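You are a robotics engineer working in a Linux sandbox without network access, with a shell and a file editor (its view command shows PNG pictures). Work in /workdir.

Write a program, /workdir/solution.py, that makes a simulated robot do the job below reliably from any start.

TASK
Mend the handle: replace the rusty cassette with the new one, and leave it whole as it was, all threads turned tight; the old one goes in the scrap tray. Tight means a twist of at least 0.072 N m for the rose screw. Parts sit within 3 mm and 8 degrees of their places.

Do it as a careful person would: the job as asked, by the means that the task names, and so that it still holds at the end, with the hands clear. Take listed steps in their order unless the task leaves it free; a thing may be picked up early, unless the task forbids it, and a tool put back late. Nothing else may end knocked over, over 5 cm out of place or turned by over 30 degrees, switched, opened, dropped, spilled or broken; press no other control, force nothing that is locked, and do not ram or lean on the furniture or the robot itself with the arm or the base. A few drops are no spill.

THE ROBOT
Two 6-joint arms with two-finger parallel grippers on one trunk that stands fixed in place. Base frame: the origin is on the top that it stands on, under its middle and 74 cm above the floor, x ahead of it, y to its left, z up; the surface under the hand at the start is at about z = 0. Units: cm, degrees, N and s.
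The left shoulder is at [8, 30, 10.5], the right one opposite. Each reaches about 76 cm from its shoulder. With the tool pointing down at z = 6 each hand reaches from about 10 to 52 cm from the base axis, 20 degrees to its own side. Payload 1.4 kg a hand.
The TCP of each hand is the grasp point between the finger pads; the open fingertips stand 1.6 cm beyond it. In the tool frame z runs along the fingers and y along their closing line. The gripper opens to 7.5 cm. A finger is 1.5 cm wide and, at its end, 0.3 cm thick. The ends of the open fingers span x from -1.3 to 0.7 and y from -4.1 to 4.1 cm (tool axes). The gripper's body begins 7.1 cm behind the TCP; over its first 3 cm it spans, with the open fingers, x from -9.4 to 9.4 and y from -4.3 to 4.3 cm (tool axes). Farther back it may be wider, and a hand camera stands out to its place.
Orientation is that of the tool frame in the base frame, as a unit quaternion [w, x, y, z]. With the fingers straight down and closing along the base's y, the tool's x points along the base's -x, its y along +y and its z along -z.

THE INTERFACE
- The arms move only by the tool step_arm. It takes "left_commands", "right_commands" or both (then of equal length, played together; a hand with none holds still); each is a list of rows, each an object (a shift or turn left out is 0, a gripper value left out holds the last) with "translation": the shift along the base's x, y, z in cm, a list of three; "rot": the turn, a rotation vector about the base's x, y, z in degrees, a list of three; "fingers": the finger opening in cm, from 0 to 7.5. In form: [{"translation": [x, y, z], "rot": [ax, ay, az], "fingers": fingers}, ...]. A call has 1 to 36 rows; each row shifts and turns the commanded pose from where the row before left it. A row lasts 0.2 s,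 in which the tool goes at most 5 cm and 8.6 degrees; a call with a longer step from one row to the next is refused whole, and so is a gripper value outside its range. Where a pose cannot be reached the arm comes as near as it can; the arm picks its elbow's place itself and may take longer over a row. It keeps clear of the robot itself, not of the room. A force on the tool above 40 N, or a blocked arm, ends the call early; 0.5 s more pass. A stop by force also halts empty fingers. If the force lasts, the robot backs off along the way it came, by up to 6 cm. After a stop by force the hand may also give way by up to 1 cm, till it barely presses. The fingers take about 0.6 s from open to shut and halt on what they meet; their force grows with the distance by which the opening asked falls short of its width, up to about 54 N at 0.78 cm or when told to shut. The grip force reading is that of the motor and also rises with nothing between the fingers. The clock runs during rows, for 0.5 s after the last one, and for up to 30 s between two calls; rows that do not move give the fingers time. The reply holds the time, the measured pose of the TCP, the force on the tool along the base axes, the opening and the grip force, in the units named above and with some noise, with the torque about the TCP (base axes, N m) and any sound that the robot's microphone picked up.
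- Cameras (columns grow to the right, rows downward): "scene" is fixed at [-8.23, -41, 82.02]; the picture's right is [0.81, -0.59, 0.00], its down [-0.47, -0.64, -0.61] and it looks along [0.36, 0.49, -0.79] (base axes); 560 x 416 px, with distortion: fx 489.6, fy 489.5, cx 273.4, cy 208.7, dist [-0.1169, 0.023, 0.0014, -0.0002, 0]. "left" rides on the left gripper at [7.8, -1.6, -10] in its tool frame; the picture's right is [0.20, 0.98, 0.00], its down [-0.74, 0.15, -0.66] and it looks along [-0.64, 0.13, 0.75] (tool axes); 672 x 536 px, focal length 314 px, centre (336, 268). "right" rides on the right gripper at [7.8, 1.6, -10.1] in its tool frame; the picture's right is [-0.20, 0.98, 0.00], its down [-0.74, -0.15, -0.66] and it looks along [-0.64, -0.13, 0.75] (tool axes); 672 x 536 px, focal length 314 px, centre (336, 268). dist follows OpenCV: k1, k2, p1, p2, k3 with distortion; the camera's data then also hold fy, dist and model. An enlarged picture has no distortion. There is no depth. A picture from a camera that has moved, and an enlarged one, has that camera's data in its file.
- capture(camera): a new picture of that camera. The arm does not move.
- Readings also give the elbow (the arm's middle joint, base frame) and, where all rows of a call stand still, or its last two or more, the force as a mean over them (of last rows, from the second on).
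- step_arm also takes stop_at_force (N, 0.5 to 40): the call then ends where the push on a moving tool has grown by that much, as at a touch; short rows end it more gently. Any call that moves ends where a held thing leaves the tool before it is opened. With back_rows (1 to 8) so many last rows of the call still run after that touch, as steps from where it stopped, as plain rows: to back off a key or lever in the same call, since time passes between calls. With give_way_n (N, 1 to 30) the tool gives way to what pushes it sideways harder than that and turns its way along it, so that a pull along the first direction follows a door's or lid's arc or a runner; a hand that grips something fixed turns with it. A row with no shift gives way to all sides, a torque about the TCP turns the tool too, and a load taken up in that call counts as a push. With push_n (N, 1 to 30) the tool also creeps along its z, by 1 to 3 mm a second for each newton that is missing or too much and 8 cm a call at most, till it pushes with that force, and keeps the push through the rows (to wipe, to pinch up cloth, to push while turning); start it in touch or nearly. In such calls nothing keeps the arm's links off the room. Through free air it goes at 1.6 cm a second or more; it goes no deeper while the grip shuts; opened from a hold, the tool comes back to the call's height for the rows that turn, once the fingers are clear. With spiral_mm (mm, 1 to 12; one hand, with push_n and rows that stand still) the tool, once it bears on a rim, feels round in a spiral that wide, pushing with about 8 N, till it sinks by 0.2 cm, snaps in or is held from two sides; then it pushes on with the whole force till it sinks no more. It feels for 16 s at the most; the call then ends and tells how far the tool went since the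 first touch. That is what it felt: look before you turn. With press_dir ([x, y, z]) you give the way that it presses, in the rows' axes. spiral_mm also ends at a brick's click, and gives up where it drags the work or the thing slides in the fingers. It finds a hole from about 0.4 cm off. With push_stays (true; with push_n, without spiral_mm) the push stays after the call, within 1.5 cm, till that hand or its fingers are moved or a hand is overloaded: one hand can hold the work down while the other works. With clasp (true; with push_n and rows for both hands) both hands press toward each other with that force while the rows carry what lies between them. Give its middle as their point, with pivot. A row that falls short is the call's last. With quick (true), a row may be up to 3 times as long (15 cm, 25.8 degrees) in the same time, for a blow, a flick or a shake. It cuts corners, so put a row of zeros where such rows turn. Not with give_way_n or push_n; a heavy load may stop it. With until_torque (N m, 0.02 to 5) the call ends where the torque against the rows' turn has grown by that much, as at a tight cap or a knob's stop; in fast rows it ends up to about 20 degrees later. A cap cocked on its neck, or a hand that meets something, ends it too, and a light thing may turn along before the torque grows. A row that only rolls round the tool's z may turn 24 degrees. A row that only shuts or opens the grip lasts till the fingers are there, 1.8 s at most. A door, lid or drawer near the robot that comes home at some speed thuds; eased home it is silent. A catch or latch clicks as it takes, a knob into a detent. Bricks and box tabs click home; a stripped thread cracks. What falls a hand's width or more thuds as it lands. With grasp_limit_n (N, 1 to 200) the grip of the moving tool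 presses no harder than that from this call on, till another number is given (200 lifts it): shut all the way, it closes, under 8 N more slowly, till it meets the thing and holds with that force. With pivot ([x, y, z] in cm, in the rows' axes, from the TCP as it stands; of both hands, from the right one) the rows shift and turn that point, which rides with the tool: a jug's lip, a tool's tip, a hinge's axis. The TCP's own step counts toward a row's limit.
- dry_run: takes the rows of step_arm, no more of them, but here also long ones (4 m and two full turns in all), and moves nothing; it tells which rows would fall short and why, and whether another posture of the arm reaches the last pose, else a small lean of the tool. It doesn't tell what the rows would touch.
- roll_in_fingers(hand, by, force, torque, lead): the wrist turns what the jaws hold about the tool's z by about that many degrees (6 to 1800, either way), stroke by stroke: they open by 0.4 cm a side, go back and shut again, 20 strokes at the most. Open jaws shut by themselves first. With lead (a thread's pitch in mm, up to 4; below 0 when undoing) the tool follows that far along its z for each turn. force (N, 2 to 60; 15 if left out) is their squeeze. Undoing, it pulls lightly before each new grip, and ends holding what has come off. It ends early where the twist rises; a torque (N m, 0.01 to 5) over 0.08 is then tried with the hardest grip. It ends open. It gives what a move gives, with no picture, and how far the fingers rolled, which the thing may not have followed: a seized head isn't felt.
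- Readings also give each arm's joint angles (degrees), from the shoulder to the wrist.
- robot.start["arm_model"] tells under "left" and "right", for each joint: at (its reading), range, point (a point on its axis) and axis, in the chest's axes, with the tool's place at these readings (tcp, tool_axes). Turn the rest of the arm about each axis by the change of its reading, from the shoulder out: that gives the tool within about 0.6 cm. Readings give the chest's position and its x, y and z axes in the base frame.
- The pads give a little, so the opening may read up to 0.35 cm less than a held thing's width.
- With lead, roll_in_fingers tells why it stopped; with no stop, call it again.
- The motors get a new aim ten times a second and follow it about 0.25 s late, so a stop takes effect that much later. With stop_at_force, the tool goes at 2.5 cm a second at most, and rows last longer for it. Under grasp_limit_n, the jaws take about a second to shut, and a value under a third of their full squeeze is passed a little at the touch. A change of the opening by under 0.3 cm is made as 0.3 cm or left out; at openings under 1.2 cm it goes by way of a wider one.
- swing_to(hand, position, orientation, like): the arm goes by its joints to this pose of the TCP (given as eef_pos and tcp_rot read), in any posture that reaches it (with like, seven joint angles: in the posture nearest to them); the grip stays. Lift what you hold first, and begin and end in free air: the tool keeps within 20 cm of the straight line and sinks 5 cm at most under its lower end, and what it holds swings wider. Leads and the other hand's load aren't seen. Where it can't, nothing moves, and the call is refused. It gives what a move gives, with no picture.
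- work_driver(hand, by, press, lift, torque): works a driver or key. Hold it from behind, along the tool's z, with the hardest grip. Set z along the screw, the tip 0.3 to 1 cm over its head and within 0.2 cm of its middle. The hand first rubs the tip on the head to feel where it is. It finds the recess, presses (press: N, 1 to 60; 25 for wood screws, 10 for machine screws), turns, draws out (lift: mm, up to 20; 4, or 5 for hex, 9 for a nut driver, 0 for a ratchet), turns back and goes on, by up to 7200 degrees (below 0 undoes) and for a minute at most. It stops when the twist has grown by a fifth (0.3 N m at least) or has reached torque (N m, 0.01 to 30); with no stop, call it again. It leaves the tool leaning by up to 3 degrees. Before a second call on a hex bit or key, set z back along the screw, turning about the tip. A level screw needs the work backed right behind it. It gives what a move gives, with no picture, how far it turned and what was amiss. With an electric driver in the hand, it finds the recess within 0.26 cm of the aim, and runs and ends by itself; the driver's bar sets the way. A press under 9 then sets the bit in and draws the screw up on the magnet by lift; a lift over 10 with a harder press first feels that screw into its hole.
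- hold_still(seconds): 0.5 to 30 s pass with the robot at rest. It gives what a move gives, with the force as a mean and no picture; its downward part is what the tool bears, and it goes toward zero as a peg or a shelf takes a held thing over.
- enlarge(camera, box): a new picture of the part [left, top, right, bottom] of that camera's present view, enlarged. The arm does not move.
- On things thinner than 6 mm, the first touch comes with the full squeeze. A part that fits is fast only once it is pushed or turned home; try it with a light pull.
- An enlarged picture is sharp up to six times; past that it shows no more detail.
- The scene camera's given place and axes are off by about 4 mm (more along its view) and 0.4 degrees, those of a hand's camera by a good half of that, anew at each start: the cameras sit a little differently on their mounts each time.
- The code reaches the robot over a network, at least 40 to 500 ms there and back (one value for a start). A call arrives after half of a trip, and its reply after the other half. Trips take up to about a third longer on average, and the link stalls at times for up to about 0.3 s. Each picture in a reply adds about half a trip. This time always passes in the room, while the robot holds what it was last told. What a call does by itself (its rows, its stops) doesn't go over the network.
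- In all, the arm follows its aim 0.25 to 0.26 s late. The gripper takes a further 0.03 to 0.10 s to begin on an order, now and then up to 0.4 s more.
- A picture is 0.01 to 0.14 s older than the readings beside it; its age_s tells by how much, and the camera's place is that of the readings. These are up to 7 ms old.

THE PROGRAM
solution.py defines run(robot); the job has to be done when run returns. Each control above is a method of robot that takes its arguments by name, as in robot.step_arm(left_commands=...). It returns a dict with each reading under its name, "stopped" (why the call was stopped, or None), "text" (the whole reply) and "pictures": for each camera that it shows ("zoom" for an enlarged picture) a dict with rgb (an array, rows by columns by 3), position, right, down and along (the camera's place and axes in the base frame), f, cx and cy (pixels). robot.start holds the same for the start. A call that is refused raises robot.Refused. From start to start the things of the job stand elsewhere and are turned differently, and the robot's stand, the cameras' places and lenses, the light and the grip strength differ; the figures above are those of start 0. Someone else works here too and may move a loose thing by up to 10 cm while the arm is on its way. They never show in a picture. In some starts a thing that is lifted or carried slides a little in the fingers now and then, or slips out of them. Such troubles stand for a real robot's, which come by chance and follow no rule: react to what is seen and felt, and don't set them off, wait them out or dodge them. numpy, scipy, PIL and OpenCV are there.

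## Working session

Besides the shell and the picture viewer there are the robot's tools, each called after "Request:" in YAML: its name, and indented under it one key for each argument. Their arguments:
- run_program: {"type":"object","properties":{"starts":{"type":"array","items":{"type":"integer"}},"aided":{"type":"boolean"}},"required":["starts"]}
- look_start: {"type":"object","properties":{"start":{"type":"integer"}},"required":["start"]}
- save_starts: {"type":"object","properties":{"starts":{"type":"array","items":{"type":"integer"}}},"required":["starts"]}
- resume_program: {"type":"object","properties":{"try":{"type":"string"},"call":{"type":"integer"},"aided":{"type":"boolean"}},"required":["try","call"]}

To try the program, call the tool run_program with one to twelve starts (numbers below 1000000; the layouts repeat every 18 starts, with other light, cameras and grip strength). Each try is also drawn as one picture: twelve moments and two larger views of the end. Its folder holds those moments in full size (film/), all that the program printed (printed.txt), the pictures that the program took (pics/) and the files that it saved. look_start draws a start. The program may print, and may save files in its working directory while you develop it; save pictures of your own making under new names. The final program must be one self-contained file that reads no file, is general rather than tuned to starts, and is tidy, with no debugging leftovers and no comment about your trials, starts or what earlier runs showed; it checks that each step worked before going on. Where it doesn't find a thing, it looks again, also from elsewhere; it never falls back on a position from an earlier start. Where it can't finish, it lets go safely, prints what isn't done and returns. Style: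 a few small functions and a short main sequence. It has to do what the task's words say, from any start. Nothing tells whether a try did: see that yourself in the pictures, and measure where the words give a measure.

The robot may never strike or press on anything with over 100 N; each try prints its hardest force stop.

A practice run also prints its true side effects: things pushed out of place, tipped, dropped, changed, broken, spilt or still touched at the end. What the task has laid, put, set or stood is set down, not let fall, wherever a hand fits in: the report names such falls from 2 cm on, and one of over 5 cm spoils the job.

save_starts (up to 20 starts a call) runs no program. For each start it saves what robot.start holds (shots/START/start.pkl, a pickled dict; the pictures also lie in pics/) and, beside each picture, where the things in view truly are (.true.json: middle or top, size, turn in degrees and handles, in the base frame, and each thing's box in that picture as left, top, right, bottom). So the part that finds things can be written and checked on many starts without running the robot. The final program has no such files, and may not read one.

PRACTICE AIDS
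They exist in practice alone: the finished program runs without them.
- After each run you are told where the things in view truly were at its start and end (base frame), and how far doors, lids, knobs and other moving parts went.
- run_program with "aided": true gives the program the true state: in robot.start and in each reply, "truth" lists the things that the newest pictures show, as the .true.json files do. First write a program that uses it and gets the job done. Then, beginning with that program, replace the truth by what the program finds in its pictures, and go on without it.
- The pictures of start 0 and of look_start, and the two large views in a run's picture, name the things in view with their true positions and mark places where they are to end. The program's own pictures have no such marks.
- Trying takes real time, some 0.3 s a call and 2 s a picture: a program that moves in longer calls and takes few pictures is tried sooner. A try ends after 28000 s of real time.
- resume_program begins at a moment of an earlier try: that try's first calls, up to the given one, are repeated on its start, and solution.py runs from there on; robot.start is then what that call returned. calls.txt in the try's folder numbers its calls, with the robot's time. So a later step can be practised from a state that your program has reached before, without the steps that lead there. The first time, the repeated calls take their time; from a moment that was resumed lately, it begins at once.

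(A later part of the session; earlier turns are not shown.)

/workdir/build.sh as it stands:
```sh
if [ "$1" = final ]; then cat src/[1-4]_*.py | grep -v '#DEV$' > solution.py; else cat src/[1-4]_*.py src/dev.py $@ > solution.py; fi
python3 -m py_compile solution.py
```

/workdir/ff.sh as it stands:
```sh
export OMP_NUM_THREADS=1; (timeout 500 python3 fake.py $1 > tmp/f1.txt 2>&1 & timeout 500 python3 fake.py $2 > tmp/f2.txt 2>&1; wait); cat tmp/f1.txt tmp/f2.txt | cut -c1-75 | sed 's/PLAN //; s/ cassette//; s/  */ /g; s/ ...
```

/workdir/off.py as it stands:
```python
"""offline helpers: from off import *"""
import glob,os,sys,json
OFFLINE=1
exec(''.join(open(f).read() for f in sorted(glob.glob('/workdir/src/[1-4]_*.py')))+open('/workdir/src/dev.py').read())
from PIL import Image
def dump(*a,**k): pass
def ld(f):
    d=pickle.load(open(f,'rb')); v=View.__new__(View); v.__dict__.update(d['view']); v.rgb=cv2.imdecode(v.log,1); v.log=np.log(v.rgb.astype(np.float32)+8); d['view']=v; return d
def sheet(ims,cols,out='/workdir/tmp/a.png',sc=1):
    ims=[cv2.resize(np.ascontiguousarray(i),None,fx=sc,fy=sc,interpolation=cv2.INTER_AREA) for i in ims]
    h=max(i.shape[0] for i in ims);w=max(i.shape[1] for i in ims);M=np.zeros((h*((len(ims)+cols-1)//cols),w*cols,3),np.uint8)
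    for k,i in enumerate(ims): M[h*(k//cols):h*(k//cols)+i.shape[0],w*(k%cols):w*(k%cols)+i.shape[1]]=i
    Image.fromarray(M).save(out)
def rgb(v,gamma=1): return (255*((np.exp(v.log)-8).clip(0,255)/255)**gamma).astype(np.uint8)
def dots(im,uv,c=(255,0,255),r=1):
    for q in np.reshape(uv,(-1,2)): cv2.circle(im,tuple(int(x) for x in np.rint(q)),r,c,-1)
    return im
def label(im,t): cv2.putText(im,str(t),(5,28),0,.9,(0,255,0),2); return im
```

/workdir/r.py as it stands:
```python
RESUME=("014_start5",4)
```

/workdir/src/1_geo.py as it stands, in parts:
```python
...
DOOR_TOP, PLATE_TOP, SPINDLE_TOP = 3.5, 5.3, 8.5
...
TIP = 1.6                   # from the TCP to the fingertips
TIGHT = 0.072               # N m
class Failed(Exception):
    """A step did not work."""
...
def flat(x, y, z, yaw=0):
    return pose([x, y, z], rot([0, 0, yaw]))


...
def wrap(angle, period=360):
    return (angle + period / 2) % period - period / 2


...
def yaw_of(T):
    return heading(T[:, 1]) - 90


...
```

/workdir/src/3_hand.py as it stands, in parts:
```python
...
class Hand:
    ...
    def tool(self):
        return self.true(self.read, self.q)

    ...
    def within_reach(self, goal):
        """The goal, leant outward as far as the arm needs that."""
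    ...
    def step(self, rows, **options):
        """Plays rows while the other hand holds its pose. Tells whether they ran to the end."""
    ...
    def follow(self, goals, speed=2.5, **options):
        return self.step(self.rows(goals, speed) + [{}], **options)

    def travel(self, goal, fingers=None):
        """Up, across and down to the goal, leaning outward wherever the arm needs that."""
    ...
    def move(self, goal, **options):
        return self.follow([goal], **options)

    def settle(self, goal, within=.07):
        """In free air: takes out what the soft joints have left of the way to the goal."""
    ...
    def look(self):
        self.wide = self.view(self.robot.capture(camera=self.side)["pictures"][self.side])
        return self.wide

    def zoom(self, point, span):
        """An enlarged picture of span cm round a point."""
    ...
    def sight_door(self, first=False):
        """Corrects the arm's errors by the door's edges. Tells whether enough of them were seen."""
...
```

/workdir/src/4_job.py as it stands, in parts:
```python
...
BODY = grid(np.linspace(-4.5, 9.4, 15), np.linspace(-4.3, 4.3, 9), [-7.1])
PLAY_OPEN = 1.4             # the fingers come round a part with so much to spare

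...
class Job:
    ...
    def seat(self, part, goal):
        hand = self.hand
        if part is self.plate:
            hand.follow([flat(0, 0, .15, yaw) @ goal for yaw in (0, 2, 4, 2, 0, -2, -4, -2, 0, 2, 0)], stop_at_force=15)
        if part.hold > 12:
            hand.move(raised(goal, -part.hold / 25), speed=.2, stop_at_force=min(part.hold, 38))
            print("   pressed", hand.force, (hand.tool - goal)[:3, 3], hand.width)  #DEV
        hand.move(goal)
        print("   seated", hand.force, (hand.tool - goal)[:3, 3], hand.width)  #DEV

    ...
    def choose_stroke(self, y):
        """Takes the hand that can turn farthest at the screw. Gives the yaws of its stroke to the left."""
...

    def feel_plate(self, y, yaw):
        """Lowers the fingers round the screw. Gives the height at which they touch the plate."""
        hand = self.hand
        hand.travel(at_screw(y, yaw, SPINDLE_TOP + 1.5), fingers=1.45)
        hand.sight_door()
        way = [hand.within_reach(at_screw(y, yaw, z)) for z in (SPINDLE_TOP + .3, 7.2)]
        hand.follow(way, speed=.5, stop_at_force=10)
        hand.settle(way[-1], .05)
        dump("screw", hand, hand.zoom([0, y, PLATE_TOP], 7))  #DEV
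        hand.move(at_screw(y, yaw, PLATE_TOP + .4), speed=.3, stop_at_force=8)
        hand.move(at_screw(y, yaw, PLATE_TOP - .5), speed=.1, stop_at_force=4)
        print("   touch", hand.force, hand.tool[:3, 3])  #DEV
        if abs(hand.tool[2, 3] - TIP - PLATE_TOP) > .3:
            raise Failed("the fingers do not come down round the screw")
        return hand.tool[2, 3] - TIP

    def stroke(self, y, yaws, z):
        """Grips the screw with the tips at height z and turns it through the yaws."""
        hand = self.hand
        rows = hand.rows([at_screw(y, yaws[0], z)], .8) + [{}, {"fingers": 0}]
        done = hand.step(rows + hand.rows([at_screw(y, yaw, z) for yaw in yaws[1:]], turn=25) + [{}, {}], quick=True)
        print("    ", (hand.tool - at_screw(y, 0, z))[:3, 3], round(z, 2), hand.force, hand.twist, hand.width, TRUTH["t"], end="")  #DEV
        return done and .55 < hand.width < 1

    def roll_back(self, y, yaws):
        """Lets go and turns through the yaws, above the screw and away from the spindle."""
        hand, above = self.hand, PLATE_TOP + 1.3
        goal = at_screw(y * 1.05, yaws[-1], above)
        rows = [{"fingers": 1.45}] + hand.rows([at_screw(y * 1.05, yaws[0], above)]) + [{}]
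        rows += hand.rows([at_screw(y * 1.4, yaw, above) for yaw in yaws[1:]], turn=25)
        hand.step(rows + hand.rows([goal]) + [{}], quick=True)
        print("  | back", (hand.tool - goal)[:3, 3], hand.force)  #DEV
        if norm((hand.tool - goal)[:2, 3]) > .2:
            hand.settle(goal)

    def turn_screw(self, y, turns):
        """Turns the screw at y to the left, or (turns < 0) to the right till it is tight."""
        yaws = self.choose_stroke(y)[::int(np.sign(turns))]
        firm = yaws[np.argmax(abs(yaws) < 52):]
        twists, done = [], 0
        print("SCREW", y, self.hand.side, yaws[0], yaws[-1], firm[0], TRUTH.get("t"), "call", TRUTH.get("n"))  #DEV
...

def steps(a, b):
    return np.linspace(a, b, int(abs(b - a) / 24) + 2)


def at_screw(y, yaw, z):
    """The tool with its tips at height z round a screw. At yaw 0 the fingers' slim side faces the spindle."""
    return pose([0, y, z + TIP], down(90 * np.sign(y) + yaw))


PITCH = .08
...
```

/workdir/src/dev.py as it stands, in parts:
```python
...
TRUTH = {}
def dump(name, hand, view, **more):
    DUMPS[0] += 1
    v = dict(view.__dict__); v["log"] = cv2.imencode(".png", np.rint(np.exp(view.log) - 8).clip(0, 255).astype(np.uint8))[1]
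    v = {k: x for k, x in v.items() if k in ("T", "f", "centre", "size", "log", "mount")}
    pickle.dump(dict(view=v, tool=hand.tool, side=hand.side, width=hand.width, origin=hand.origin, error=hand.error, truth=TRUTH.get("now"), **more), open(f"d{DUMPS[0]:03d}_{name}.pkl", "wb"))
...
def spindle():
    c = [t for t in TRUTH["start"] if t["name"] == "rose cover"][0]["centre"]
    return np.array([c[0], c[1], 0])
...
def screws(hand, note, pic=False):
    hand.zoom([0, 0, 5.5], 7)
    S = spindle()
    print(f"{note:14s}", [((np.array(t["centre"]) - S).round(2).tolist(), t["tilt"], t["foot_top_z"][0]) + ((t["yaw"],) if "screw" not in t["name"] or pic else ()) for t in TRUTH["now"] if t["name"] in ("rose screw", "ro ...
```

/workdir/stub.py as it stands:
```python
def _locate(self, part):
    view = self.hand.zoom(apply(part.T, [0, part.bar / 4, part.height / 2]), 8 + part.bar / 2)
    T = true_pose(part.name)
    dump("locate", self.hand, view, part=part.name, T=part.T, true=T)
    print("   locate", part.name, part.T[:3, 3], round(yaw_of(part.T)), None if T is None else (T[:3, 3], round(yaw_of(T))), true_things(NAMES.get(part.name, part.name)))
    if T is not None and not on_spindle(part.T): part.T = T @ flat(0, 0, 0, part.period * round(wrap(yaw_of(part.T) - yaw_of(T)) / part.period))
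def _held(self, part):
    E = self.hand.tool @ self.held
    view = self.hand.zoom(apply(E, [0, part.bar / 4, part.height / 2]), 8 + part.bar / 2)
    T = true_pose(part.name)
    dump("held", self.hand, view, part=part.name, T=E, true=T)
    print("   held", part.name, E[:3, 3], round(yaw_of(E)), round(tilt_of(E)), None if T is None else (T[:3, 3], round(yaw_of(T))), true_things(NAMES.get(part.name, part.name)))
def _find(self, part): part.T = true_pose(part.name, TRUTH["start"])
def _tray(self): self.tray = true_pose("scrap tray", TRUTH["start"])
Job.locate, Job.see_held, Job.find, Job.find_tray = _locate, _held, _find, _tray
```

View /workdir/tmp/a.png

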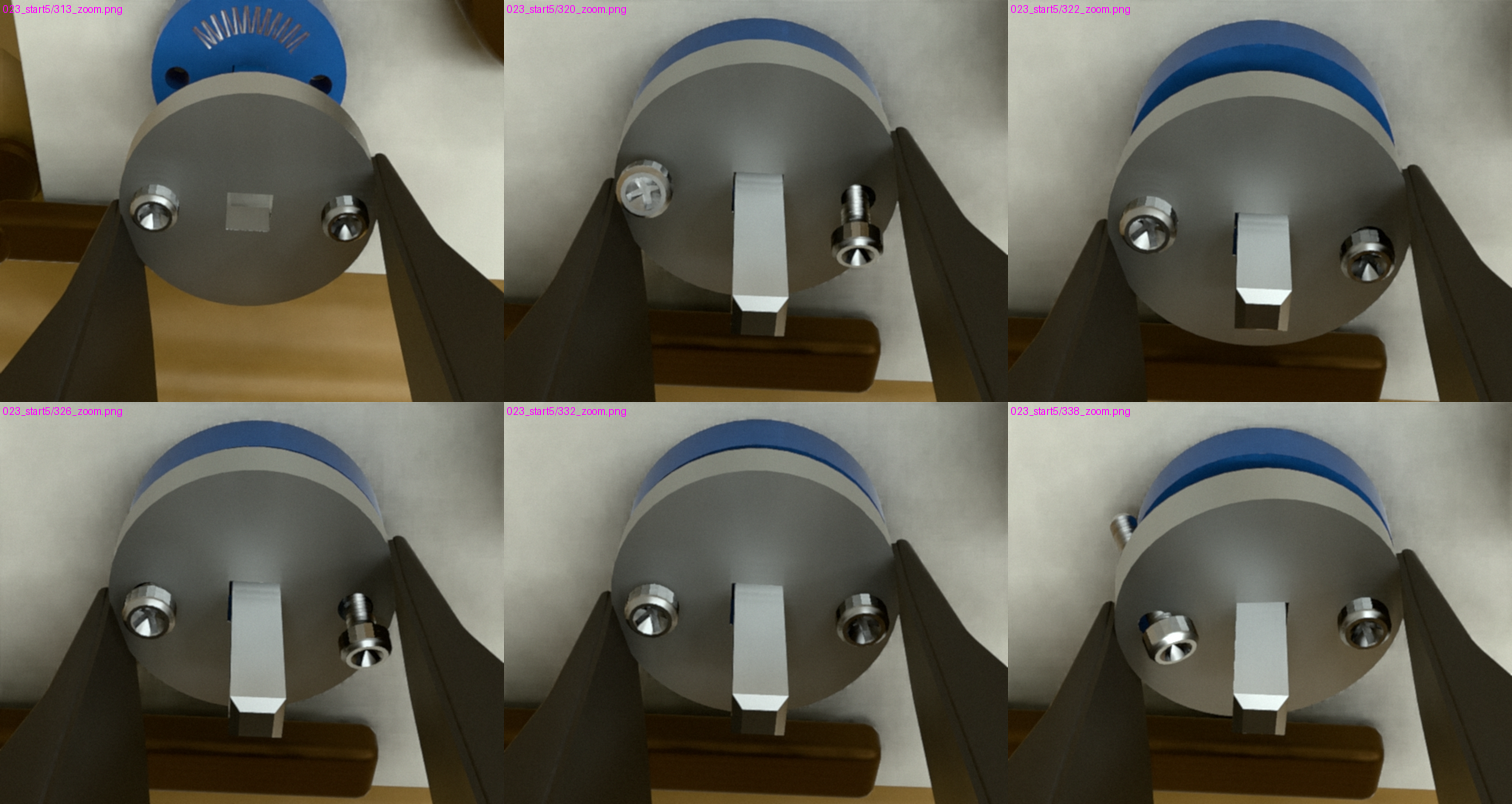

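```bash
cd /workdir && cat runs/022_start5/printed.txt | grep -v "| back" | cut -c1-220 | tail -60; sh ff.sh "0 1 2 3 4 5 6 7 8" "9 10 11 12 13 14 15 16 17"
```

```text
   door right 3 of 3 1.5 [ 0.06 -0.1   0.08] [-0.07 -0.08 -0.  ]
   held plate [4.14 7.05 7.23] 0 3 (array([4.1, 7. , 7. ]), 0) [([37.1, -0.5, 7.5], -90.0, 3)]
   stop: stopped in row 7 (right hand): the force on the tool changed by as much as was asked; the commanded pose now l [3.9  6.99 5.58]
   lowered [-1.4 -0.9  0.1] [-0.1  -0.01  0.18] [-0.22 -0.    0.06]
   locate plate [4.  7.  3.5] 0 (array([4. , 6.9, 3.5]), 0) [([37.0, -0.6, 3.9], -90.0, 0)]
=== STEP 7 bring after call 213 t 450.0
PLAN rusty cassette left yaw -60 -> -15 lean 14 [13.1 31.9  0.4] 450.0 call 213
   door left 3 of 3 0.9 [ 0.05  0.04 -0.06] [ 0.1  -0.05 -0.11]
   locate rusty cassette [0.  0.  3.5] 0 (array([0. , 0. , 3.5]), 0) [([33.0, -7.5, 4.0], -90.0, 0)]
   gripped 4.74 [ 0.31 -0.82  1.64] [-0.01 -0.08 -0.04]
   lifted 4.74 [-1.5  1.7 -1.1] [-0.14 -0.08  0.08]
   door NOT SEEN left 0
   held rusty cassette [13.03 31.86  3.85] 45 0 (array([13.1, 32.1,  4.1]), 45) [([46.1, 24.6, 4.6], -45.0, 1)]
   lowered [1.  0.4 0. ] [-0.11  0.01 -0.15] [-0.04  0.26 -0.02]
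   locate rusty cassette [13.1 31.9  0.4] 45 (array([13.1, 32.1,  0.4]), 45) [([46.1, 24.6, 0.9], -45.0, 0)]
=== STEP 8 bring after call 234 t 481.6
PLAN new cassette right yaw -27 -> 45 lean 0 [0.  0.  3.5] 481.6 call 234
   door NOT SEEN right 0
   locate new cassette [-13.3 -15.6   0. ] -72 (array([-13.3, -15.6,   0. ]), -72) [([19.7, -23.1, 0.5], -162.0, 0)]
   gripped 4.74 [0.14 0.07 0.28] [0.07 0.   0.06]
   lifted 4.74 [ 0.  -1.  -0.2] [-0.    0.04  0.12]
   door right 2 of 2 0.2 [ 0.01 -0.   -0.  ] [-0.01 -0.05 -0.07]
   held new cassette [-0.03  0.01  9.22] 0 0 (array([-0.1, -0.1,  9.2]), 0) [([32.9, -7.6, 9.8], -90.0, 1)]
   lowered [-0.8 -0.3  0.4] [ 0.02  0.03 -0.04] [0.41 0.13 0.04]
   seated [-1.  -0.4 -0.3] [-0.03  0.05  0.09] 4.74
   locate new cassette [0.  0.  3.5] 0 (array([0. , 0. , 3.5]), 0) [([33.0, -7.5, 4.0], -90.0, 0)]
=== STEP 9 bring after call 254 t 508.6
PLAN plate right yaw 15 -> 15 lean 0 [0.  0.  4.5] 508.6 call 254
   door right 3 of 3 0.8 [ 0.05 -0.05  0.04] [ 0.02 -0.11 -0.05]
   locate plate [4.  6.9 3.5] 0 (array([4. , 6.9, 3.5]), 0) [([37.0, -0.6, 3.9], -90.0, 0)]
   gripped 4.86 [0.25 0.19 0.52] [-0.07 -0.09  0.05]
   lifted 4.86 [-0.7 -0.5 -0.7] [-0.05 -0.07  0.04]
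   door right 4 of 4 1.3 [-0.01  0.07 -0.02] [ 0.07 -0.05  0.11]
   held plate [0.14 0.14 9.25] 0 0 (array([0.1, 0.1, 9.4]), -1) [([33.1, -7.4, 9.8], -91.0, 0)]
   lowered [-0.3  1.3 -0.5] [-0.07 -0.   -0.11] [0.57 0.07 0.18]
   seated [-0.2  0.  -0.4] [-0.09  0.01  0.06] 4.86
   locate plate [0.  0.  4.5] 0 (array([0. , 0. , 4.5]), 0) [([33.0, -7.5, 4.9], -90.0, 0)]
=== STEP 10 turn_screw after call 275 t 534.5
SCREW 1.8 right 72.0 -88.0 49.14285714285714 534.5 call 275
   door right 4 of 4 2.2 [-0.01 -0.06 -0.08] [-0.1  -0.02 -0.16]
   stop: stopped in row 6 (right hand): the force on the tool changed by as much as was asked; the commanded pose now l [0.02 1.73 7.96]
   stop: stopped in row 4 (right hand): the force on the tool changed by as much as was asked; the commanded pose now l [0.02 1.73 7.97]
   touch [-0.4 -1.2  0.2] [0.02 1.73 7.97]
Traceback (most recent call last):
  File "solution.py", line 839, in run
    job.turn_screw(y, -10)
    ~~~~~~~~~~~~~~^^^^^^^^
  File "solution.py", line 895, in g
    try: return f(job, *a, **k)
                ~^^^^^^^^^^^^^^
  File "solution.py", line 789, in turn_screw
    level, now = self.feel_plate(y, firm[0]), firm[0]
                 ~~~~~~~~~~~~~~~^^^^^^^^^^^^
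  File "solution.py", line 761, in feel_plate
    raise Failed("the fingers do not come down round the screw")
<run_path>.Failed: the fingers do not come down round the screw

== 0 sim 1088 cpu 8 bad 0
lever right yaw 90 -> 90 lean 0 [-5.3 -7.6 0.8] | cover right yaw 75 -> 75 lean 0 [-4. 7. 3.5] | SCREW 1.8 right -88.0 80.0 -46.0 62.99999999999998 call 26 | SCREW -1.8 right 8.0 88.0 8.0 197.59999999999985 call 66 | plate right yaw 45 -> 45 lean 0 [4. 7. 3.5] | rusty left yaw -75 -> -31 lean 14 [10.6 28.3 0.4] | new right yaw -5 -> 45 lean 0 [0. 0. 3.5] | plate right yaw 45 -> 45 lean 0 [0. 0. 4.5] | SCREW 1.8 right 80.0 -88.0 38.0 508.39999999999895 call 188 | SCREW -1.8 right 88.0 8.0 48.0 692.9999999999992 call 244 | cover right yaw 75 -> 75 lean 0 [0. 0. 3.5] | lever right yaw 90 -> 90 lean 0 [0. 0. 6.1] | 
== 1 sim 848 cpu 5 bad 0
lever right yaw 90 -> 90 lean 0 [ 5.3 -7.6 0.8] | cover right yaw 75 -> 75 lean 0 [-4. 7. 3.5] | SCREW 1.8 right -88.0 80.0 -46.0 61.99999999999998 call 26 | SCREW -1.8 left -88.0 88.0 -44.0 203.09999999999985 call 67 | plate left yaw -45 -> -45 lean 0 [4. 7. 3.5] | rusty left yaw -45 -> -1 lean 0 [10.5 30.3 0.4] | new right yaw 24 -> 45 lean 0 [0. 0. 3.5] | plate left yaw -45 -> -45 lean 0 [0. 0. 4.5] | SCREW 1.8 right 80.0 -88.0 38.0 428.8999999999998 call 151 | SCREW -1.8 left 88.0 -88.0 44.0 618.5999999999997 call 208 | cover right yaw 75 -> 75 lean 0 [0. 0. 3.5] | lever right yaw 90 -> 90 lean 0 [0. 0. 6.1] | 
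== 2 sim 984 cpu 8 bad 0
lever right yaw 90 -> 90 lean 0 [-5.3 -7.6 0.8] | cover right yaw 75 -> 75 lean 0 [-4. 7. 3.5] | SCREW 1.8 right -88.0 48.0 -42.666666666666664 62.79999999999998 call 26 | SCREW -1.8 right -16.0 88.0 -16.0 215.4 call 76 | plate right yaw 15 -> 15 lean 0 [4. 7. 3.5] | rusty right yaw 15 -> 23 lean 21 [16.9 25.3 0.4] | new right yaw -43 -> 60 lean 0 [0. 0. 3.5] | plate right yaw 15 -> 15 lean 0 [0. 0. 4.5] | SCREW 1.8 right 48.0 -88.0 48.0 483.30000000000007 call 179 | SCREW -1.8 right 88.0 -16.0 46.400000000000006 671.0999999999997 call 239 | cover right yaw 75 -> 75 lean 0 [0. 0. 3.5] | lever right yaw 90 -> 90 lean 0 [0. 0. 6.1] | 
== 3 sim 1023 cpu 9 bad 0
lever right yaw 90 -> 90 lean 0 [-5.3 -7.6 0.8] | cover right yaw 75 -> 75 lean 0 [-4. 7. 3.5] | SCREW 1.8 right -88.0 72.0 -42.285714285714285 63.19999999999998 call 26 | SCREW -1.8 right 0.0 88.0 0.0 198.00000000000006 call 68 | plate right yaw 45 -> 45 lean 0 [4. 7. 3.5] | rusty right yaw 45 -> 67 lean 21 [ 8.2 35. 0.4] | new right yaw -28 -> -30 lean 0 [0. 0. 3.5] | plate right yaw 45 -> 45 lean 0 [0. 0. 4.5] | SCREW 1.8 right 72.0 -88.0 49.14285714285714 489.19999999999925 call 182 | SCREW -1.8 right 88.0 0.0 44.0 662.5999999999985 call 236 | cover right yaw 75 -> 75 lean 0 [0. 0. 3.5] | lever right yaw 90 -> 90 lean 0 [0. 0. 6.1] | 
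== 4 sim 850 cpu 5 bad 0
lever right yaw 90 -> 90 lean 0 [ 5.3 -7.6 0.8] | cover right yaw 75 -> 75 lean 0 [-4. 7. 3.5] | SCREW 1.8 right -88.0 80.0 -46.0 62.199999999999974 call 26 | SCREW -1.8 left -88.0 88.0 -44.0 203.29999999999987 call 67 | plate left yaw -45 -> -45 lean 0 [4. 7. 3.5] | rusty left yaw -60 -> -21 lean 0 [ 8.3 23.4 0.4] | new right yaw 84 -> 45 lean 0 [0. 0. 3.5] | plate left yaw -45 -> -45 lean 0 [0. 0. 4.5] | SCREW 1.8 right 80.0 -88.0 38.0 430.2999999999997 call 151 | SCREW -1.8 left 88.0 -88.0 44.0 619.9999999999995 call 208 | cover right yaw 75 -> 75 lean 0 [0. 0. 3.5] | lever right yaw 90 -> 90 lean 0 [0. 0. 6.1] | 
== 5 sim 1074 cpu 7 bad 0
lever right yaw 90 -> 90 lean 0 [ 5.3 -7.6 0.8] | cover right yaw 75 -> 75 lean 0 [-4. 7. 3.5] | SCREW 1.8 right -88.0 72.0 -42.285714285714285 61.79999999999998 call 26 | SCREW -1.8 right 8.0 88.0 8.0 196.60000000000005 call 68 | plate right yaw 0 -> 0 lean 0 [4. 7. 3.5] | rusty left yaw -60 -> -15 lean 14 [13.1 31.9 0.4] | new right yaw -27 -> 45 lean 0 [0. 0. 3.5] | plate right yaw 0 -> 0 lean 0 [0. 0. 4.5] | SCREW 1.8 right 72.0 -88.0 49.14285714285714 503.6999999999991 call 189 | SCREW -1.8 right 88.0 8.0 48.0 678.2999999999984 call 243 | cover right yaw 75 -> 75 lean 0 [0. 0. 3.5] | lever right yaw 90 -> 90 lean 0 [0. 0. 6.1] | 
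== 6 sim 1074 cpu 7 bad 0
lever right yaw 90 -> 90 lean 0 [-5.3 -7.6 0.8] | cover right yaw 75 -> 75 lean 0 [-4. 7. 3.5] | SCREW 1.8 right -88.0 72.0 -42.285714285714285 61.79999999999998 call 26 | SCREW -1.8 right 8.0 88.0 8.0 196.60000000000005 call 68 | plate right yaw 0 -> 0 lean 0 [4. 7. 3.5] | rusty left yaw -60 -> -24 lean 14 [14.9 17.5 0.4] | new right yaw 62 -> 30 lean 0 [0. 0. 3.5] | plate right yaw 0 -> 0 lean 0 [0. 0. 4.5] | SCREW 1.8 right 72.0 -88.0 49.14285714285714 503.6999999999991 call 189 | SCREW -1.8 right 88.0 8.0 48.0 678.2999999999984 call 243 | cover right yaw 75 -> 75 lean 0 [0. 0. 3.5] | lever right yaw 90 -> 90 lean 0 [0. 0. 6.1] | 
== 7 sim 1076 cpu 7 bad 0
lever right yaw 90 -> 90 lean 0 [ 5.3 -7.6 0.8] | cover right yaw 75 -> 75 lean 0 [-4. 7. 3.5] | SCREW 1.8 right -88.0 72.0 -42.285714285714285 61.79999999999998 call 26 | SCREW -1.8 right 8.0 88.0 8.0 196.60000000000005 call 68 | plate right yaw 0 -> 0 lean 0 [4. 7. 3.5] | rusty left yaw -60 -> -19 lean 14 [12.1 30.7 0.4] | new right yaw 20 -> -255 lean 0 [0. 0. 3.5] | plate right yaw 0 -> 0 lean 0 [0. 0. 4.5] | SCREW 1.8 right 72.0 -88.0 49.14285714285714 506.0999999999991 call 189 | SCREW -1.8 right 88.0 8.0 48.0 680.6999999999983 call 243 | cover right yaw 75 -> 75 lean 0 [0. 0. 3.5] | lever right yaw 90 -> 90 lean 0 [0. 0. 6.1] | 
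== 8 sim 847 cpu 5 bad 0
lever right yaw 90 -> 90 lean 0 [-5.3 -7.6 0.8] | cover right yaw 75 -> 75 lean 0 [-4. 7. 3.5] | SCREW 1.8 right -88.0 80.0 -46.0 61.99999999999998 call 26 | SCREW -1.8 left -88.0 88.0 -44.0 203.09999999999985 call 67 | plate left yaw -45 -> -45 lean 0 [4. 7. 3.5] | rusty left yaw -60 -> -7 lean 0 [12.9 30.7 0.4] | new right yaw 26 -> 30 lean 0 [0. 0. 3.5] | plate left yaw -45 -> -45 lean 0 [0. 0. 4.5] | SCREW 1.8 right 80.0 -88.0 38.0 428.0999999999998 call 151 | SCREW -1.8 left 88.0 -88.0 44.0 617.7999999999996 call 208 | cover right yaw 75 -> 75 lean 0 [0. 0. 3.5] | lever right yaw 90 -> 90 lean 0 [0. 0. 6.1] | 
== 9 sim 1075 cpu 7 bad 0
lever right yaw 90 -> 90 lean 0 [ 5.3 -7.6 0.8] | cover right yaw 75 -> 75 lean 0 [-4. 7. 3.5] | SCREW 1.8 right -88.0 72.0 -42.285714285714285 61.59999999999998 call 26 | SCREW -1.8 right 8.0 88.0 8.0 196.40000000000003 call 68 | plate right yaw 0 -> 0 lean 0 [4. 7. 3.5] | rusty left yaw -45 -> -11 lean 14 [ 8.6 27.4 0.4] | new right yaw -83 -> 30 lean 0 [0. 0. 3.5] | plate right yaw 0 -> 0 lean 0 [0. 0. 4.5] | SCREW 1.8 right 72.0 -88.0 49.14285714285714 504.8999999999991 call 189 | SCREW -1.8 right 88.0 8.0 48.0 679.4999999999983 call 243 | cover right yaw 75 -> 75 lean 0 [0. 0. 3.5] | lever right yaw 90 -> 90 lean 0 [0. 0. 6.1] | 
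== 10 sim 1043 cpu 8 bad 0
lever right yaw 90 -> 90 lean 0 [ 5.3 -7.6 0.8] | cover right yaw 75 -> 75 lean 0 [-4. 7. 3.5] | SCREW 1.8 right -88.0 64.0 -44.57142857142857 62.199999999999974 call 26 | SCREW -1.8 right 0.0 88.0 0.0 203.80000000000004 call 70 | plate right yaw 30 -> 30 lean 0 [4. 7. 3.5] | rusty left yaw -60 -> -9 lean 21 [10. 31.9 0.4] | new right yaw -270 -> 15 lean 0 [0. 0. 3.5] | plate right yaw 30 -> 30 lean 0 [0. 0. 4.5] | SCREW 1.8 right 64.0 -88.0 42.28571428571428 495.2999999999992 call 185 | SCREW -1.8 right 88.0 0.0 44.0 682.6999999999985 call 243 | cover right yaw 75 -> 75 lean 0 [0. 0. 3.5] | lever right yaw 90 -> 90 lean 0 [0. 0. 6.1] | 
== 11 sim 849 cpu 5 bad 0
lever right yaw 90 -> 90 lean 0 [ 5.3 -7.6 0.8] | cover right yaw 75 -> 75 lean 0 [-4. 7. 3.5] | SCREW 1.8 right -88.0 80.0 -46.0 61.99999999999998 call 26 | SCREW -1.8 left -88.0 88.0 -44.0 203.09999999999985 call 67 | plate left yaw -45 -> -45 lean 0 [4. 7. 3.5] | rusty left yaw -60 -> 0 lean 0 [ 8.3 32.9 0.4] | new right yaw 78 -> 45 lean 0 [0. 0. 3.5] | plate left yaw -45 -> -45 lean 0 [0. 0. 4.5] | SCREW 1.8 right 80.0 -88.0 38.0 429.6999999999998 call 151 | SCREW -1.8 left 88.0 -88.0 44.0 619.3999999999996 call 208 | cover right yaw 75 -> 75 lean 0 [0. 0. 3.5] | lever right yaw 90 -> 90 lean 0 [0. 0. 6.1] | 
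== 12 sim 971 cpu 7 bad 0
lever right yaw 90 -> 90 lean 0 [-5.3 -7.6 0.8] | cover right yaw 75 -> 75 lean 0 [-4. 7. 3.5] | SCREW 1.8 right -88.0 64.0 -44.57142857142857 63.39999999999998 call 26 | SCREW -1.8 right -16.0 88.0 -16.0 205.00000000000006 call 70 | plate right yaw 30 -> 30 lean 0 [4. 7. 3.5] | rusty right yaw 15 -> 45 lean 0 [10.5 23.2 0.4] | new right yaw -3 -> 30 lean 0 [0. 0. 3.5] | plate right yaw 30 -> 30 lean 0 [0. 0. 4.5] | SCREW 1.8 right 64.0 -88.0 42.28571428571428 471.40000000000015 call 174 | SCREW -1.8 right 88.0 -16.0 46.400000000000006 658.7999999999995 call 232 | cover right yaw 75 -> 75 lean 0 [0. 0. 3.5] | lever right yaw 90 -> 90 lean 0 [0. 0. 6.1] | 
== 13 sim 1044 cpu 9 bad 0
lever right yaw 90 -> 90 lean 0 [ 5.3 -7.6 0.8] | cover right yaw 75 -> 75 lean 0 [-4. 7. 3.5] | SCREW 1.8 right -88.0 56.0 -46.857142857142854 62.79999999999998 call 26 | SCREW -1.8 right -8.0 88.0 -8.0 210.40000000000006 call 72 | plate right yaw 30 -> 30 lean 0 [4. 7. 3.5] | rusty right yaw 30 -> 30 lean 0 [ 0. 12.2 3.5] | rusty left yaw -135 -> -25 lean 0 [ 8.1 32.4 0.4] | new right yaw 44 -> -15 lean 0 [0. 0. 3.5] | plate right yaw 30 -> 30 lean 0 [0. 0. 4.5] | SCREW 1.8 right 56.0 -88.0 35.428571428571445 516.1 call 191 | SCREW -1.8 right 88.0 -8.0 49.599999999999994 709.0999999999991 call 251 | cover right yaw 75 -> 75 lean 0 [0. 0. 3.5] | lever right yaw 90 -> 90 lean 0 [0. 0. 6.1] | 
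== 14 sim 1075 cpu 7 bad 0
lever right yaw 90 -> 90 lean 0 [ 5.3 -7.6 0.8] | cover right yaw 75 -> 75 lean 0 [-4. 7. 3.5] | SCREW 1.8 right -88.0 72.0 -42.285714285714285 61.99999999999998 call 26 | SCREW -1.8 right 8.0 88.0 8.0 196.80000000000004 call 68 | plate right yaw 0 -> 0 lean 0 [4. 7. 3.5] | rusty left yaw -60 -> -7 lean 14 [12.5 33.4 0.4] | new right yaw 69 -> 0 lean 0 [0. 0. 3.5] | plate right yaw 0 -> 0 lean 0 [0. 0. 4.5] | SCREW 1.8 right 72.0 -88.0 49.14285714285714 504.6999999999991 call 189 | SCREW -1.8 right 88.0 8.0 48.0 679.2999999999982 call 243 | cover right yaw 75 -> 75 lean 0 [0. 0. 3.5] | lever right yaw 90 -> 90 lean 0 [0. 0. 6.1] | 
== 15 sim 848 cpu 5 bad 0
lever right yaw 90 -> 90 lean 0 [-5.3 -7.6 0.8] | cover right yaw 75 -> 75 lean 0 [-4. 7. 3.5] | SCREW 1.8 right -88.0 80.0 -46.0 62.199999999999974 call 26 | SCREW -1.8 left -88.0 88.0 -44.0 203.29999999999987 call 67 | plate left yaw -45 -> -45 lean 0 [4. 7. 3.5] | rusty left yaw -60 -> -3 lean 0 [13. 32. 0.4] | new right yaw 33 -> 15 lean 0 [0. 0. 3.5] | plate left yaw -45 -> -45 lean 0 [0. 0. 4.5] | SCREW 1.8 right 80.0 -88.0 38.0 428.2999999999997 call 151 | SCREW -1.8 left 88.0 -88.0 44.0 617.9999999999995 call 208 | cover right yaw 75 -> 75 lean 0 [0. 0. 3.5] | lever right yaw 90 -> 90 lean 0 [0. 0. 6.1] | 
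== 16 sim 1083 cpu 6 bad 0
lever left yaw -90 -> -90 lean 0 [-5.3 -7.6 0.8] | cover left yaw -75 -> -75 lean 0 [-4. 7. 3.5] | SCREW 1.8 left -88.0 -16.0 -34.0 66.29999999999998 call 27 | SCREW -1.8 left -72.0 88.0 -49.14285714285714 316.6999999999994 call 119 | plate left yaw -45 -> -45 lean 0 [4. 7. 3.5] | rusty left yaw -45 -> 1 lean 0 [16.2 29. 0.4] | new right yaw 8 -> -195 lean 0 [0. 0. 3.5] | plate left yaw -45 -> -45 lean 0 [0. 0. 4.5] | SCREW 1.8 left -16.0 -88.0 -16.0 550.9999999999993 call 206 | SCREW -1.8 left 88.0 -72.0 42.28571428571429 852.0000000000005 call 314 | cover left yaw -75 -> -75 lean 0 [0. 0. 3.5] | lever left yaw -90 -> -90 lean 0 [0. 0. 6.1] | 
== 17 sim 1045 cpu 9 bad 0
lever right yaw 90 -> 90 lean 0 [ 5.3 -7.6 0.8] | cover right yaw 75 -> 75 lean 0 [-4. 7. 3.5] | SCREW 1.8 right -88.0 56.0 -46.857142857142854 62.79999999999998 call 26 | SCREW -1.8 right -8.0 88.0 -8.0 210.40000000000006 call 72 | plate right yaw 30 -> 30 lean 0 [4. 7. 3.5] | rusty right yaw 30 -> 30 lean 0 [ 0. 12.2 3.5] | rusty left yaw 30 -> -118 lean 0 [17.7 29.1 0.4] | new right yaw 44 -> 15 lean 0 [0. 0. 3.5] | plate right yaw 30 -> 30 lean 0 [0. 0. 4.5] | SCREW 1.8 right 56.0 -88.0 35.428571428571445 517.3000000000001 call 191 | SCREW -1.8 right 88.0 -8.0 49.599999999999994 710.2999999999992 call 251 | cover right yaw 75 -> 75 lean 0 [0. 0. 3.5] | lever right yaw 90 -> 90 lean 0 [0. 0. 6.1] | 
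```

```bash
cd /workdir && python3 - <<'E'
s=open('src/4_job.py').read()
a=s.index('    def feel_plate(self'); b=s.index('def steps(a, b)')
s=s[:a]+'''    def feel_plate(self, y, yaw):
        """Lowers the fingers round the screw. Gives the height at which they touch the plate."""
        hand = self.hand
        hand.travel(at_screw(y, yaw, SPINDLE_TOP + 1.5), fingers=WIDE)
        hand.sight_door()
        way = [hand.within_reach(at_screw(y, yaw, z)) for z in (SPINDLE_TOP + .3, 7.6)]
        hand.follow(way, speed=.5, stop_at_force=10)
        hand.settle(way[-1], .05)
        dump("screw", hand, hand.zoom([0, y, PLATE_TOP], 7)); screws(hand, "before")  #DEV
        hand.move(at_screw(y, yaw, PLATE_TOP + .4), speed=.3, stop_at_force=8)
        hand.move(at_screw(y, yaw, PLATE_TOP - .5), speed=.1, stop_at_force=4)
        print("   touch", hand.force, hand.tool[:3, 3])  #DEV
        if abs(hand.tool[2, 3] - TIP - PLATE_TOP) > .3:
            raise Failed("the fingers do not come down round the screw")
        return hand.tool[2, 3] - TIP

    def stroke(self, y, yaws, z, opening=NARROW):
        """Grips the screw with the tips at height z and turns it through the yaws."""
        hand = self.hand
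        self.roll_back(y, yaws[0], opening)
        rows = hand.rows([at_screw(y, yaws[0], z)], .8) + [{}, {"fingers": 0}]
        done = hand.step(rows + hand.rows([at_screw(y, yaw, z) for yaw in yaws[1:]], turn=25) + [{}, {}], quick=True)
        print("    ", (hand.tool - at_screw(y, 0, z))[:3, 3], round(z, 2), hand.force, hand.twist, hand.width, TRUTH["t"])  #DEV
        return done and .55 < hand.width < 1

    def roll_back(self, y, yaw, opening=NARROW):
        """Lets go and turns to the yaw, above the screw and away from the spindle."""
        hand, above = self.hand, PLATE_TOP + 1.3
        yaws, goal = steps(wrap(yaw_of(hand.tool) - 90 * np.sign(y)), yaw), at_screw(y * 1.05, yaw, above)
        rows = [{"fingers": max(hand.width, NARROW)}] + hand.rows([at_screw(y * 1.05, yaws[0], above)]) + [{}]
        rows += hand.rows([at_screw(y * 1.4, yaw, above) for yaw in yaws[1:]], turn=25)
        hand.step(rows + hand.rows([goal]) + [{"fingers": opening}], quick=True)
        print("  | back", (hand.tool - goal)[:3, 3], hand.force, end="")  #DEV
        if norm((hand.tool - goal)[:2, 3]) > .2:
            hand.settle(goal)

    def turn_screw(self, y, turns):
        """Turns the screw at y to the left, or (turns < 0) to the right till it is tight."""
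        yaws = self.choose_stroke(y)[::int(np.sign(turns))]
        firm = yaws[np.argmax(abs(yaws) < 52):]
        square = np.clip(0, yaws.min(), yaws.max())
        twists, done = [], 0
        print("SCREW", y, self.hand.side, yaws[0], yaws[-1], firm[0], TRUTH.get("t"), "call", TRUTH.get("n"))  #DEV
        level = self.feel_plate(y, square)
        for _ in range(3 * (turns < 0)):
            self.stroke(y, steps(square, yaws[abs(yaws).argmax()]), level + .3, WIDE)
            screws(self.hand, "stood")  #DEV
        while done < abs(turns):
            out = done if turns > 0 else 6.3 - done
            stroke = firm if out < .3 else yaws
            if not self.stroke(y, stroke, level + np.clip(PITCH * out, 0, .3)):
                raise Failed("the fingers have lost the screw")
            done += np.ptp(stroke) / 360
            twists.append(self.hand.twist)
            if turns < 0 and len(twists) > 2 and min(twists[-3:]) > TIGHT:
                break
        self.roll_back(y, square)
        self.hand.follow([self.hand.within_reach(at_screw(y * 1.4, square, z)) for z in (7, 10)], stop_at_force=15)
        dump("screwed", self.hand, self.hand.look()); screws(self.hand, f"after {done:.1f}", True)  #DEV


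'''+s[b:]
s=s.replace('''        if part is self.plate:
            hand.follow([flat(0, 0, .15, yaw) @ goal for yaw in (0, 2, 4, 2, 0, -2, -4, -2, 0, 2, 0)], stop_at_force=15)
''','')
s=s.replace('''PLAY_OPEN = 1.4 ''','''NARROW, WIDE = 1.45, 2.3    # the openings round a screw, and round one that may lean
PLAY_OPEN = 1.4 ''')
open('src/4_job.py','w').write(s)
E
echo 'RESUME=("022_start5",10)' > r.py; sh build.sh stub.py r.py; grep -n "hand.true\|screws(" fake.py | head
```

```text
(no output)
```

Request:
resume_program:
  try: "022_start5"
  call: 275
  aided: true

```text
start 5: the program ran to its end; ended at 1057 s after 234 calls; force stops 0; side effects: none; picture: runs/024_start5/film.png
truly, at the start (base frame, cm): new cassette middle [19.7, -23.1, 0.5], turned -162.0 degrees; rose cover middle [33.0, -7.5, 4.8], turned -90.0 degrees; door lever middle [33.0, -2.6, 8.1], turned -90.0 degrees; handle scrap top [46.1, 24.4, 0.4], turned -105.0 degrees; scrap tray middle [46.1, 24.4, 1.1], turned -105.0 degrees; door handle leaflet middle [65.0, -11.7, 13.3], turned -97.0 degrees
truly, at the end (base frame, cm): rose cover middle [33.0, -7.5, 4.9], turned -90.0 degrees; door lever middle [33.0, -2.5, 8.1], turned -90.0 degrees; rusty cassette middle [46.1, 24.6, 0.9], turned -45.0 degrees; handle scrap top [46.1, 24.4, 0.4], turned -105.0 degrees; scrap tray middle [46.1, 24.4, 1.1], turned -105.0 degrees; cross screwdriver middle [20.1, 12.4, 1.5], turned -58.0 degrees; door handle leaflet middle [65.0, -11.7, 13.3], turned -97.0 degrees
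[-1.  -0.5 -0.6]     [-0.09  0.08  0.01] 5.29 [0.93 0.27 1.88] 0.09 0.74 966.0
  | back [-0.08  0.04 -0.02] [-1.5 -0.3 -0.1]     [-0.07  0.05 -0.03] 5.29 [0.15 0.08 2.73] 0.05 0.77 970.7
  | back [-0.13 -0.01 -0.09] [ 0.8 -0.4 -0.7]     [-0.11  0.07 -0.01] 5.29 [ 0.58 -0.42  2.89] 0.08 0.77 975.3
  | back [-0.2   0.04 -0.05] [-0.8 -0.8 -0.9]     [-0.01 -0.01  0.07] 5.29 [-0.13 -0.54  2.93] 0.14 0.74 982.1
  | back [ 0.06 -0.06 -0.  ] [-0.3 -0.1 -0.7]     [-0.05  0.04  0.11] 5.29 [-0.41 -0.48  1.5 ] 0.11 0.74 986.6
  | back [ 0.   -0.06  0.  ] [-0.4  0.1 -0.7]after 7.9      [([0.0, 0.0, 4.0], 0, 3.5, -86.0), ([0.0, 0.0, 4.9], 0, 4.5, -87.0), ([0.0, 1.8, 4.2], 0, 2.8, -8.0), ([0.0, -1.8, 4.2], 0, 2.8, 173.0)] [ 0.  -0.1 -1.2]
=== STEP 12 bring after call 461 t 991.0
PLAN cover right yaw 75 -> 75 lean 0 [0.  0.  3.5] 991.0 call 461
   door right 3 of 3 1.5 [ 0.   -0.06 -0.06] [-0.09  0.02  0.07]
   locate cover [-3.9  7.   3.5] 0 (array([-3.9,  7. ,  3.5]), 0) [([29.1, -0.5, 4.8], -90.0, 0)]
   gripped 5.57 [-0.28 -0.08  0.55] [-0.04  0.   -0.  ]
   lifted 5.57 [ 0.4  0.2 -0.9] [-0.06  0.02  0.05]
   door right 4 of 4 1.0 [-0.01  0.03  0.01] [ 0.02 -0.03 -0.11]
   held cover [-0.02 -0.02  9.28] 0 0 (array([ 0. , -0.1,  9.4]), 0) [([33.0, -7.6, 10.7], -90.0, 0)]
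   lowered [1.3 1.2 5.4] [-0.   -0.03 -0.  ] [ 0.21 -0.09  0.1 ]
   pressed [ 0.   2.8 17.7] [-0.05 -0.04 -0.21] 5.57
   seated [-0.5 -0.9 -0.8] [-0.01 -0.02  0.05] 5.57
   locate cover [0.  0.  3.5] 0 (array([0. , 0. , 3.6]), 0) [([33.0, -7.5, 4.9], -90.0, 0)]
=== STEP 13 bring after call 484 t 1023.6
PLAN lever right yaw 90 -> 90 lean 0 [0.  0.  6.1] 1023.6 call 484
   door right 3 of 3 1.2 [ 0.01 -0.01  0.04] [ 0.13  0.14 -0.  ]
   locate lever [ 5.4  -7.83  0.8 ] 0 (array([ 5.4 , -7.83,  0.8 ]), 0) [([38.4, -10.4, 2.8], -90.0, 0)]
   gripped 2.02 [0.34 0.19 0.05] [-0.05 -0.09 -0.02]
   lifted 2.02 [ 0.6  0.3 -0.9] [-0.04 -0.09  0.27]
   door right 3 of 3 1.3 [-0.06  0.04 -0.03] [0.05 0.15 0.01]
   held lever [-0.05  0.21  9.39] 0 1 (array([-0.11,  0.27,  9.3 ]), 1) [([32.8, -2.3, 11.3], -89.0, 0)]
   stop: stopped in row 9 (right hand): the force on the tool changed by as much as was asked; the commanded pose now l [-0.11  0.    9.91]
   lowered [-0.6 -0.3 -0.8] [-0.11  0.    0.21] [-0.14 -0.34 -0.01]
   pressed [-1.3  4.8 29.4] [-0.2  -0.24 -0.45] 2.02
   seated [-0.3  0.3 -0.1] [ 0.02 -0.06  0.16] 2.02
   locate lever [0.  0.  6.1] 0 (array([0.  , 0.07, 5.8 ]), 0) [([33.0, -2.5, 8.1], -90.0, 2)]
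```

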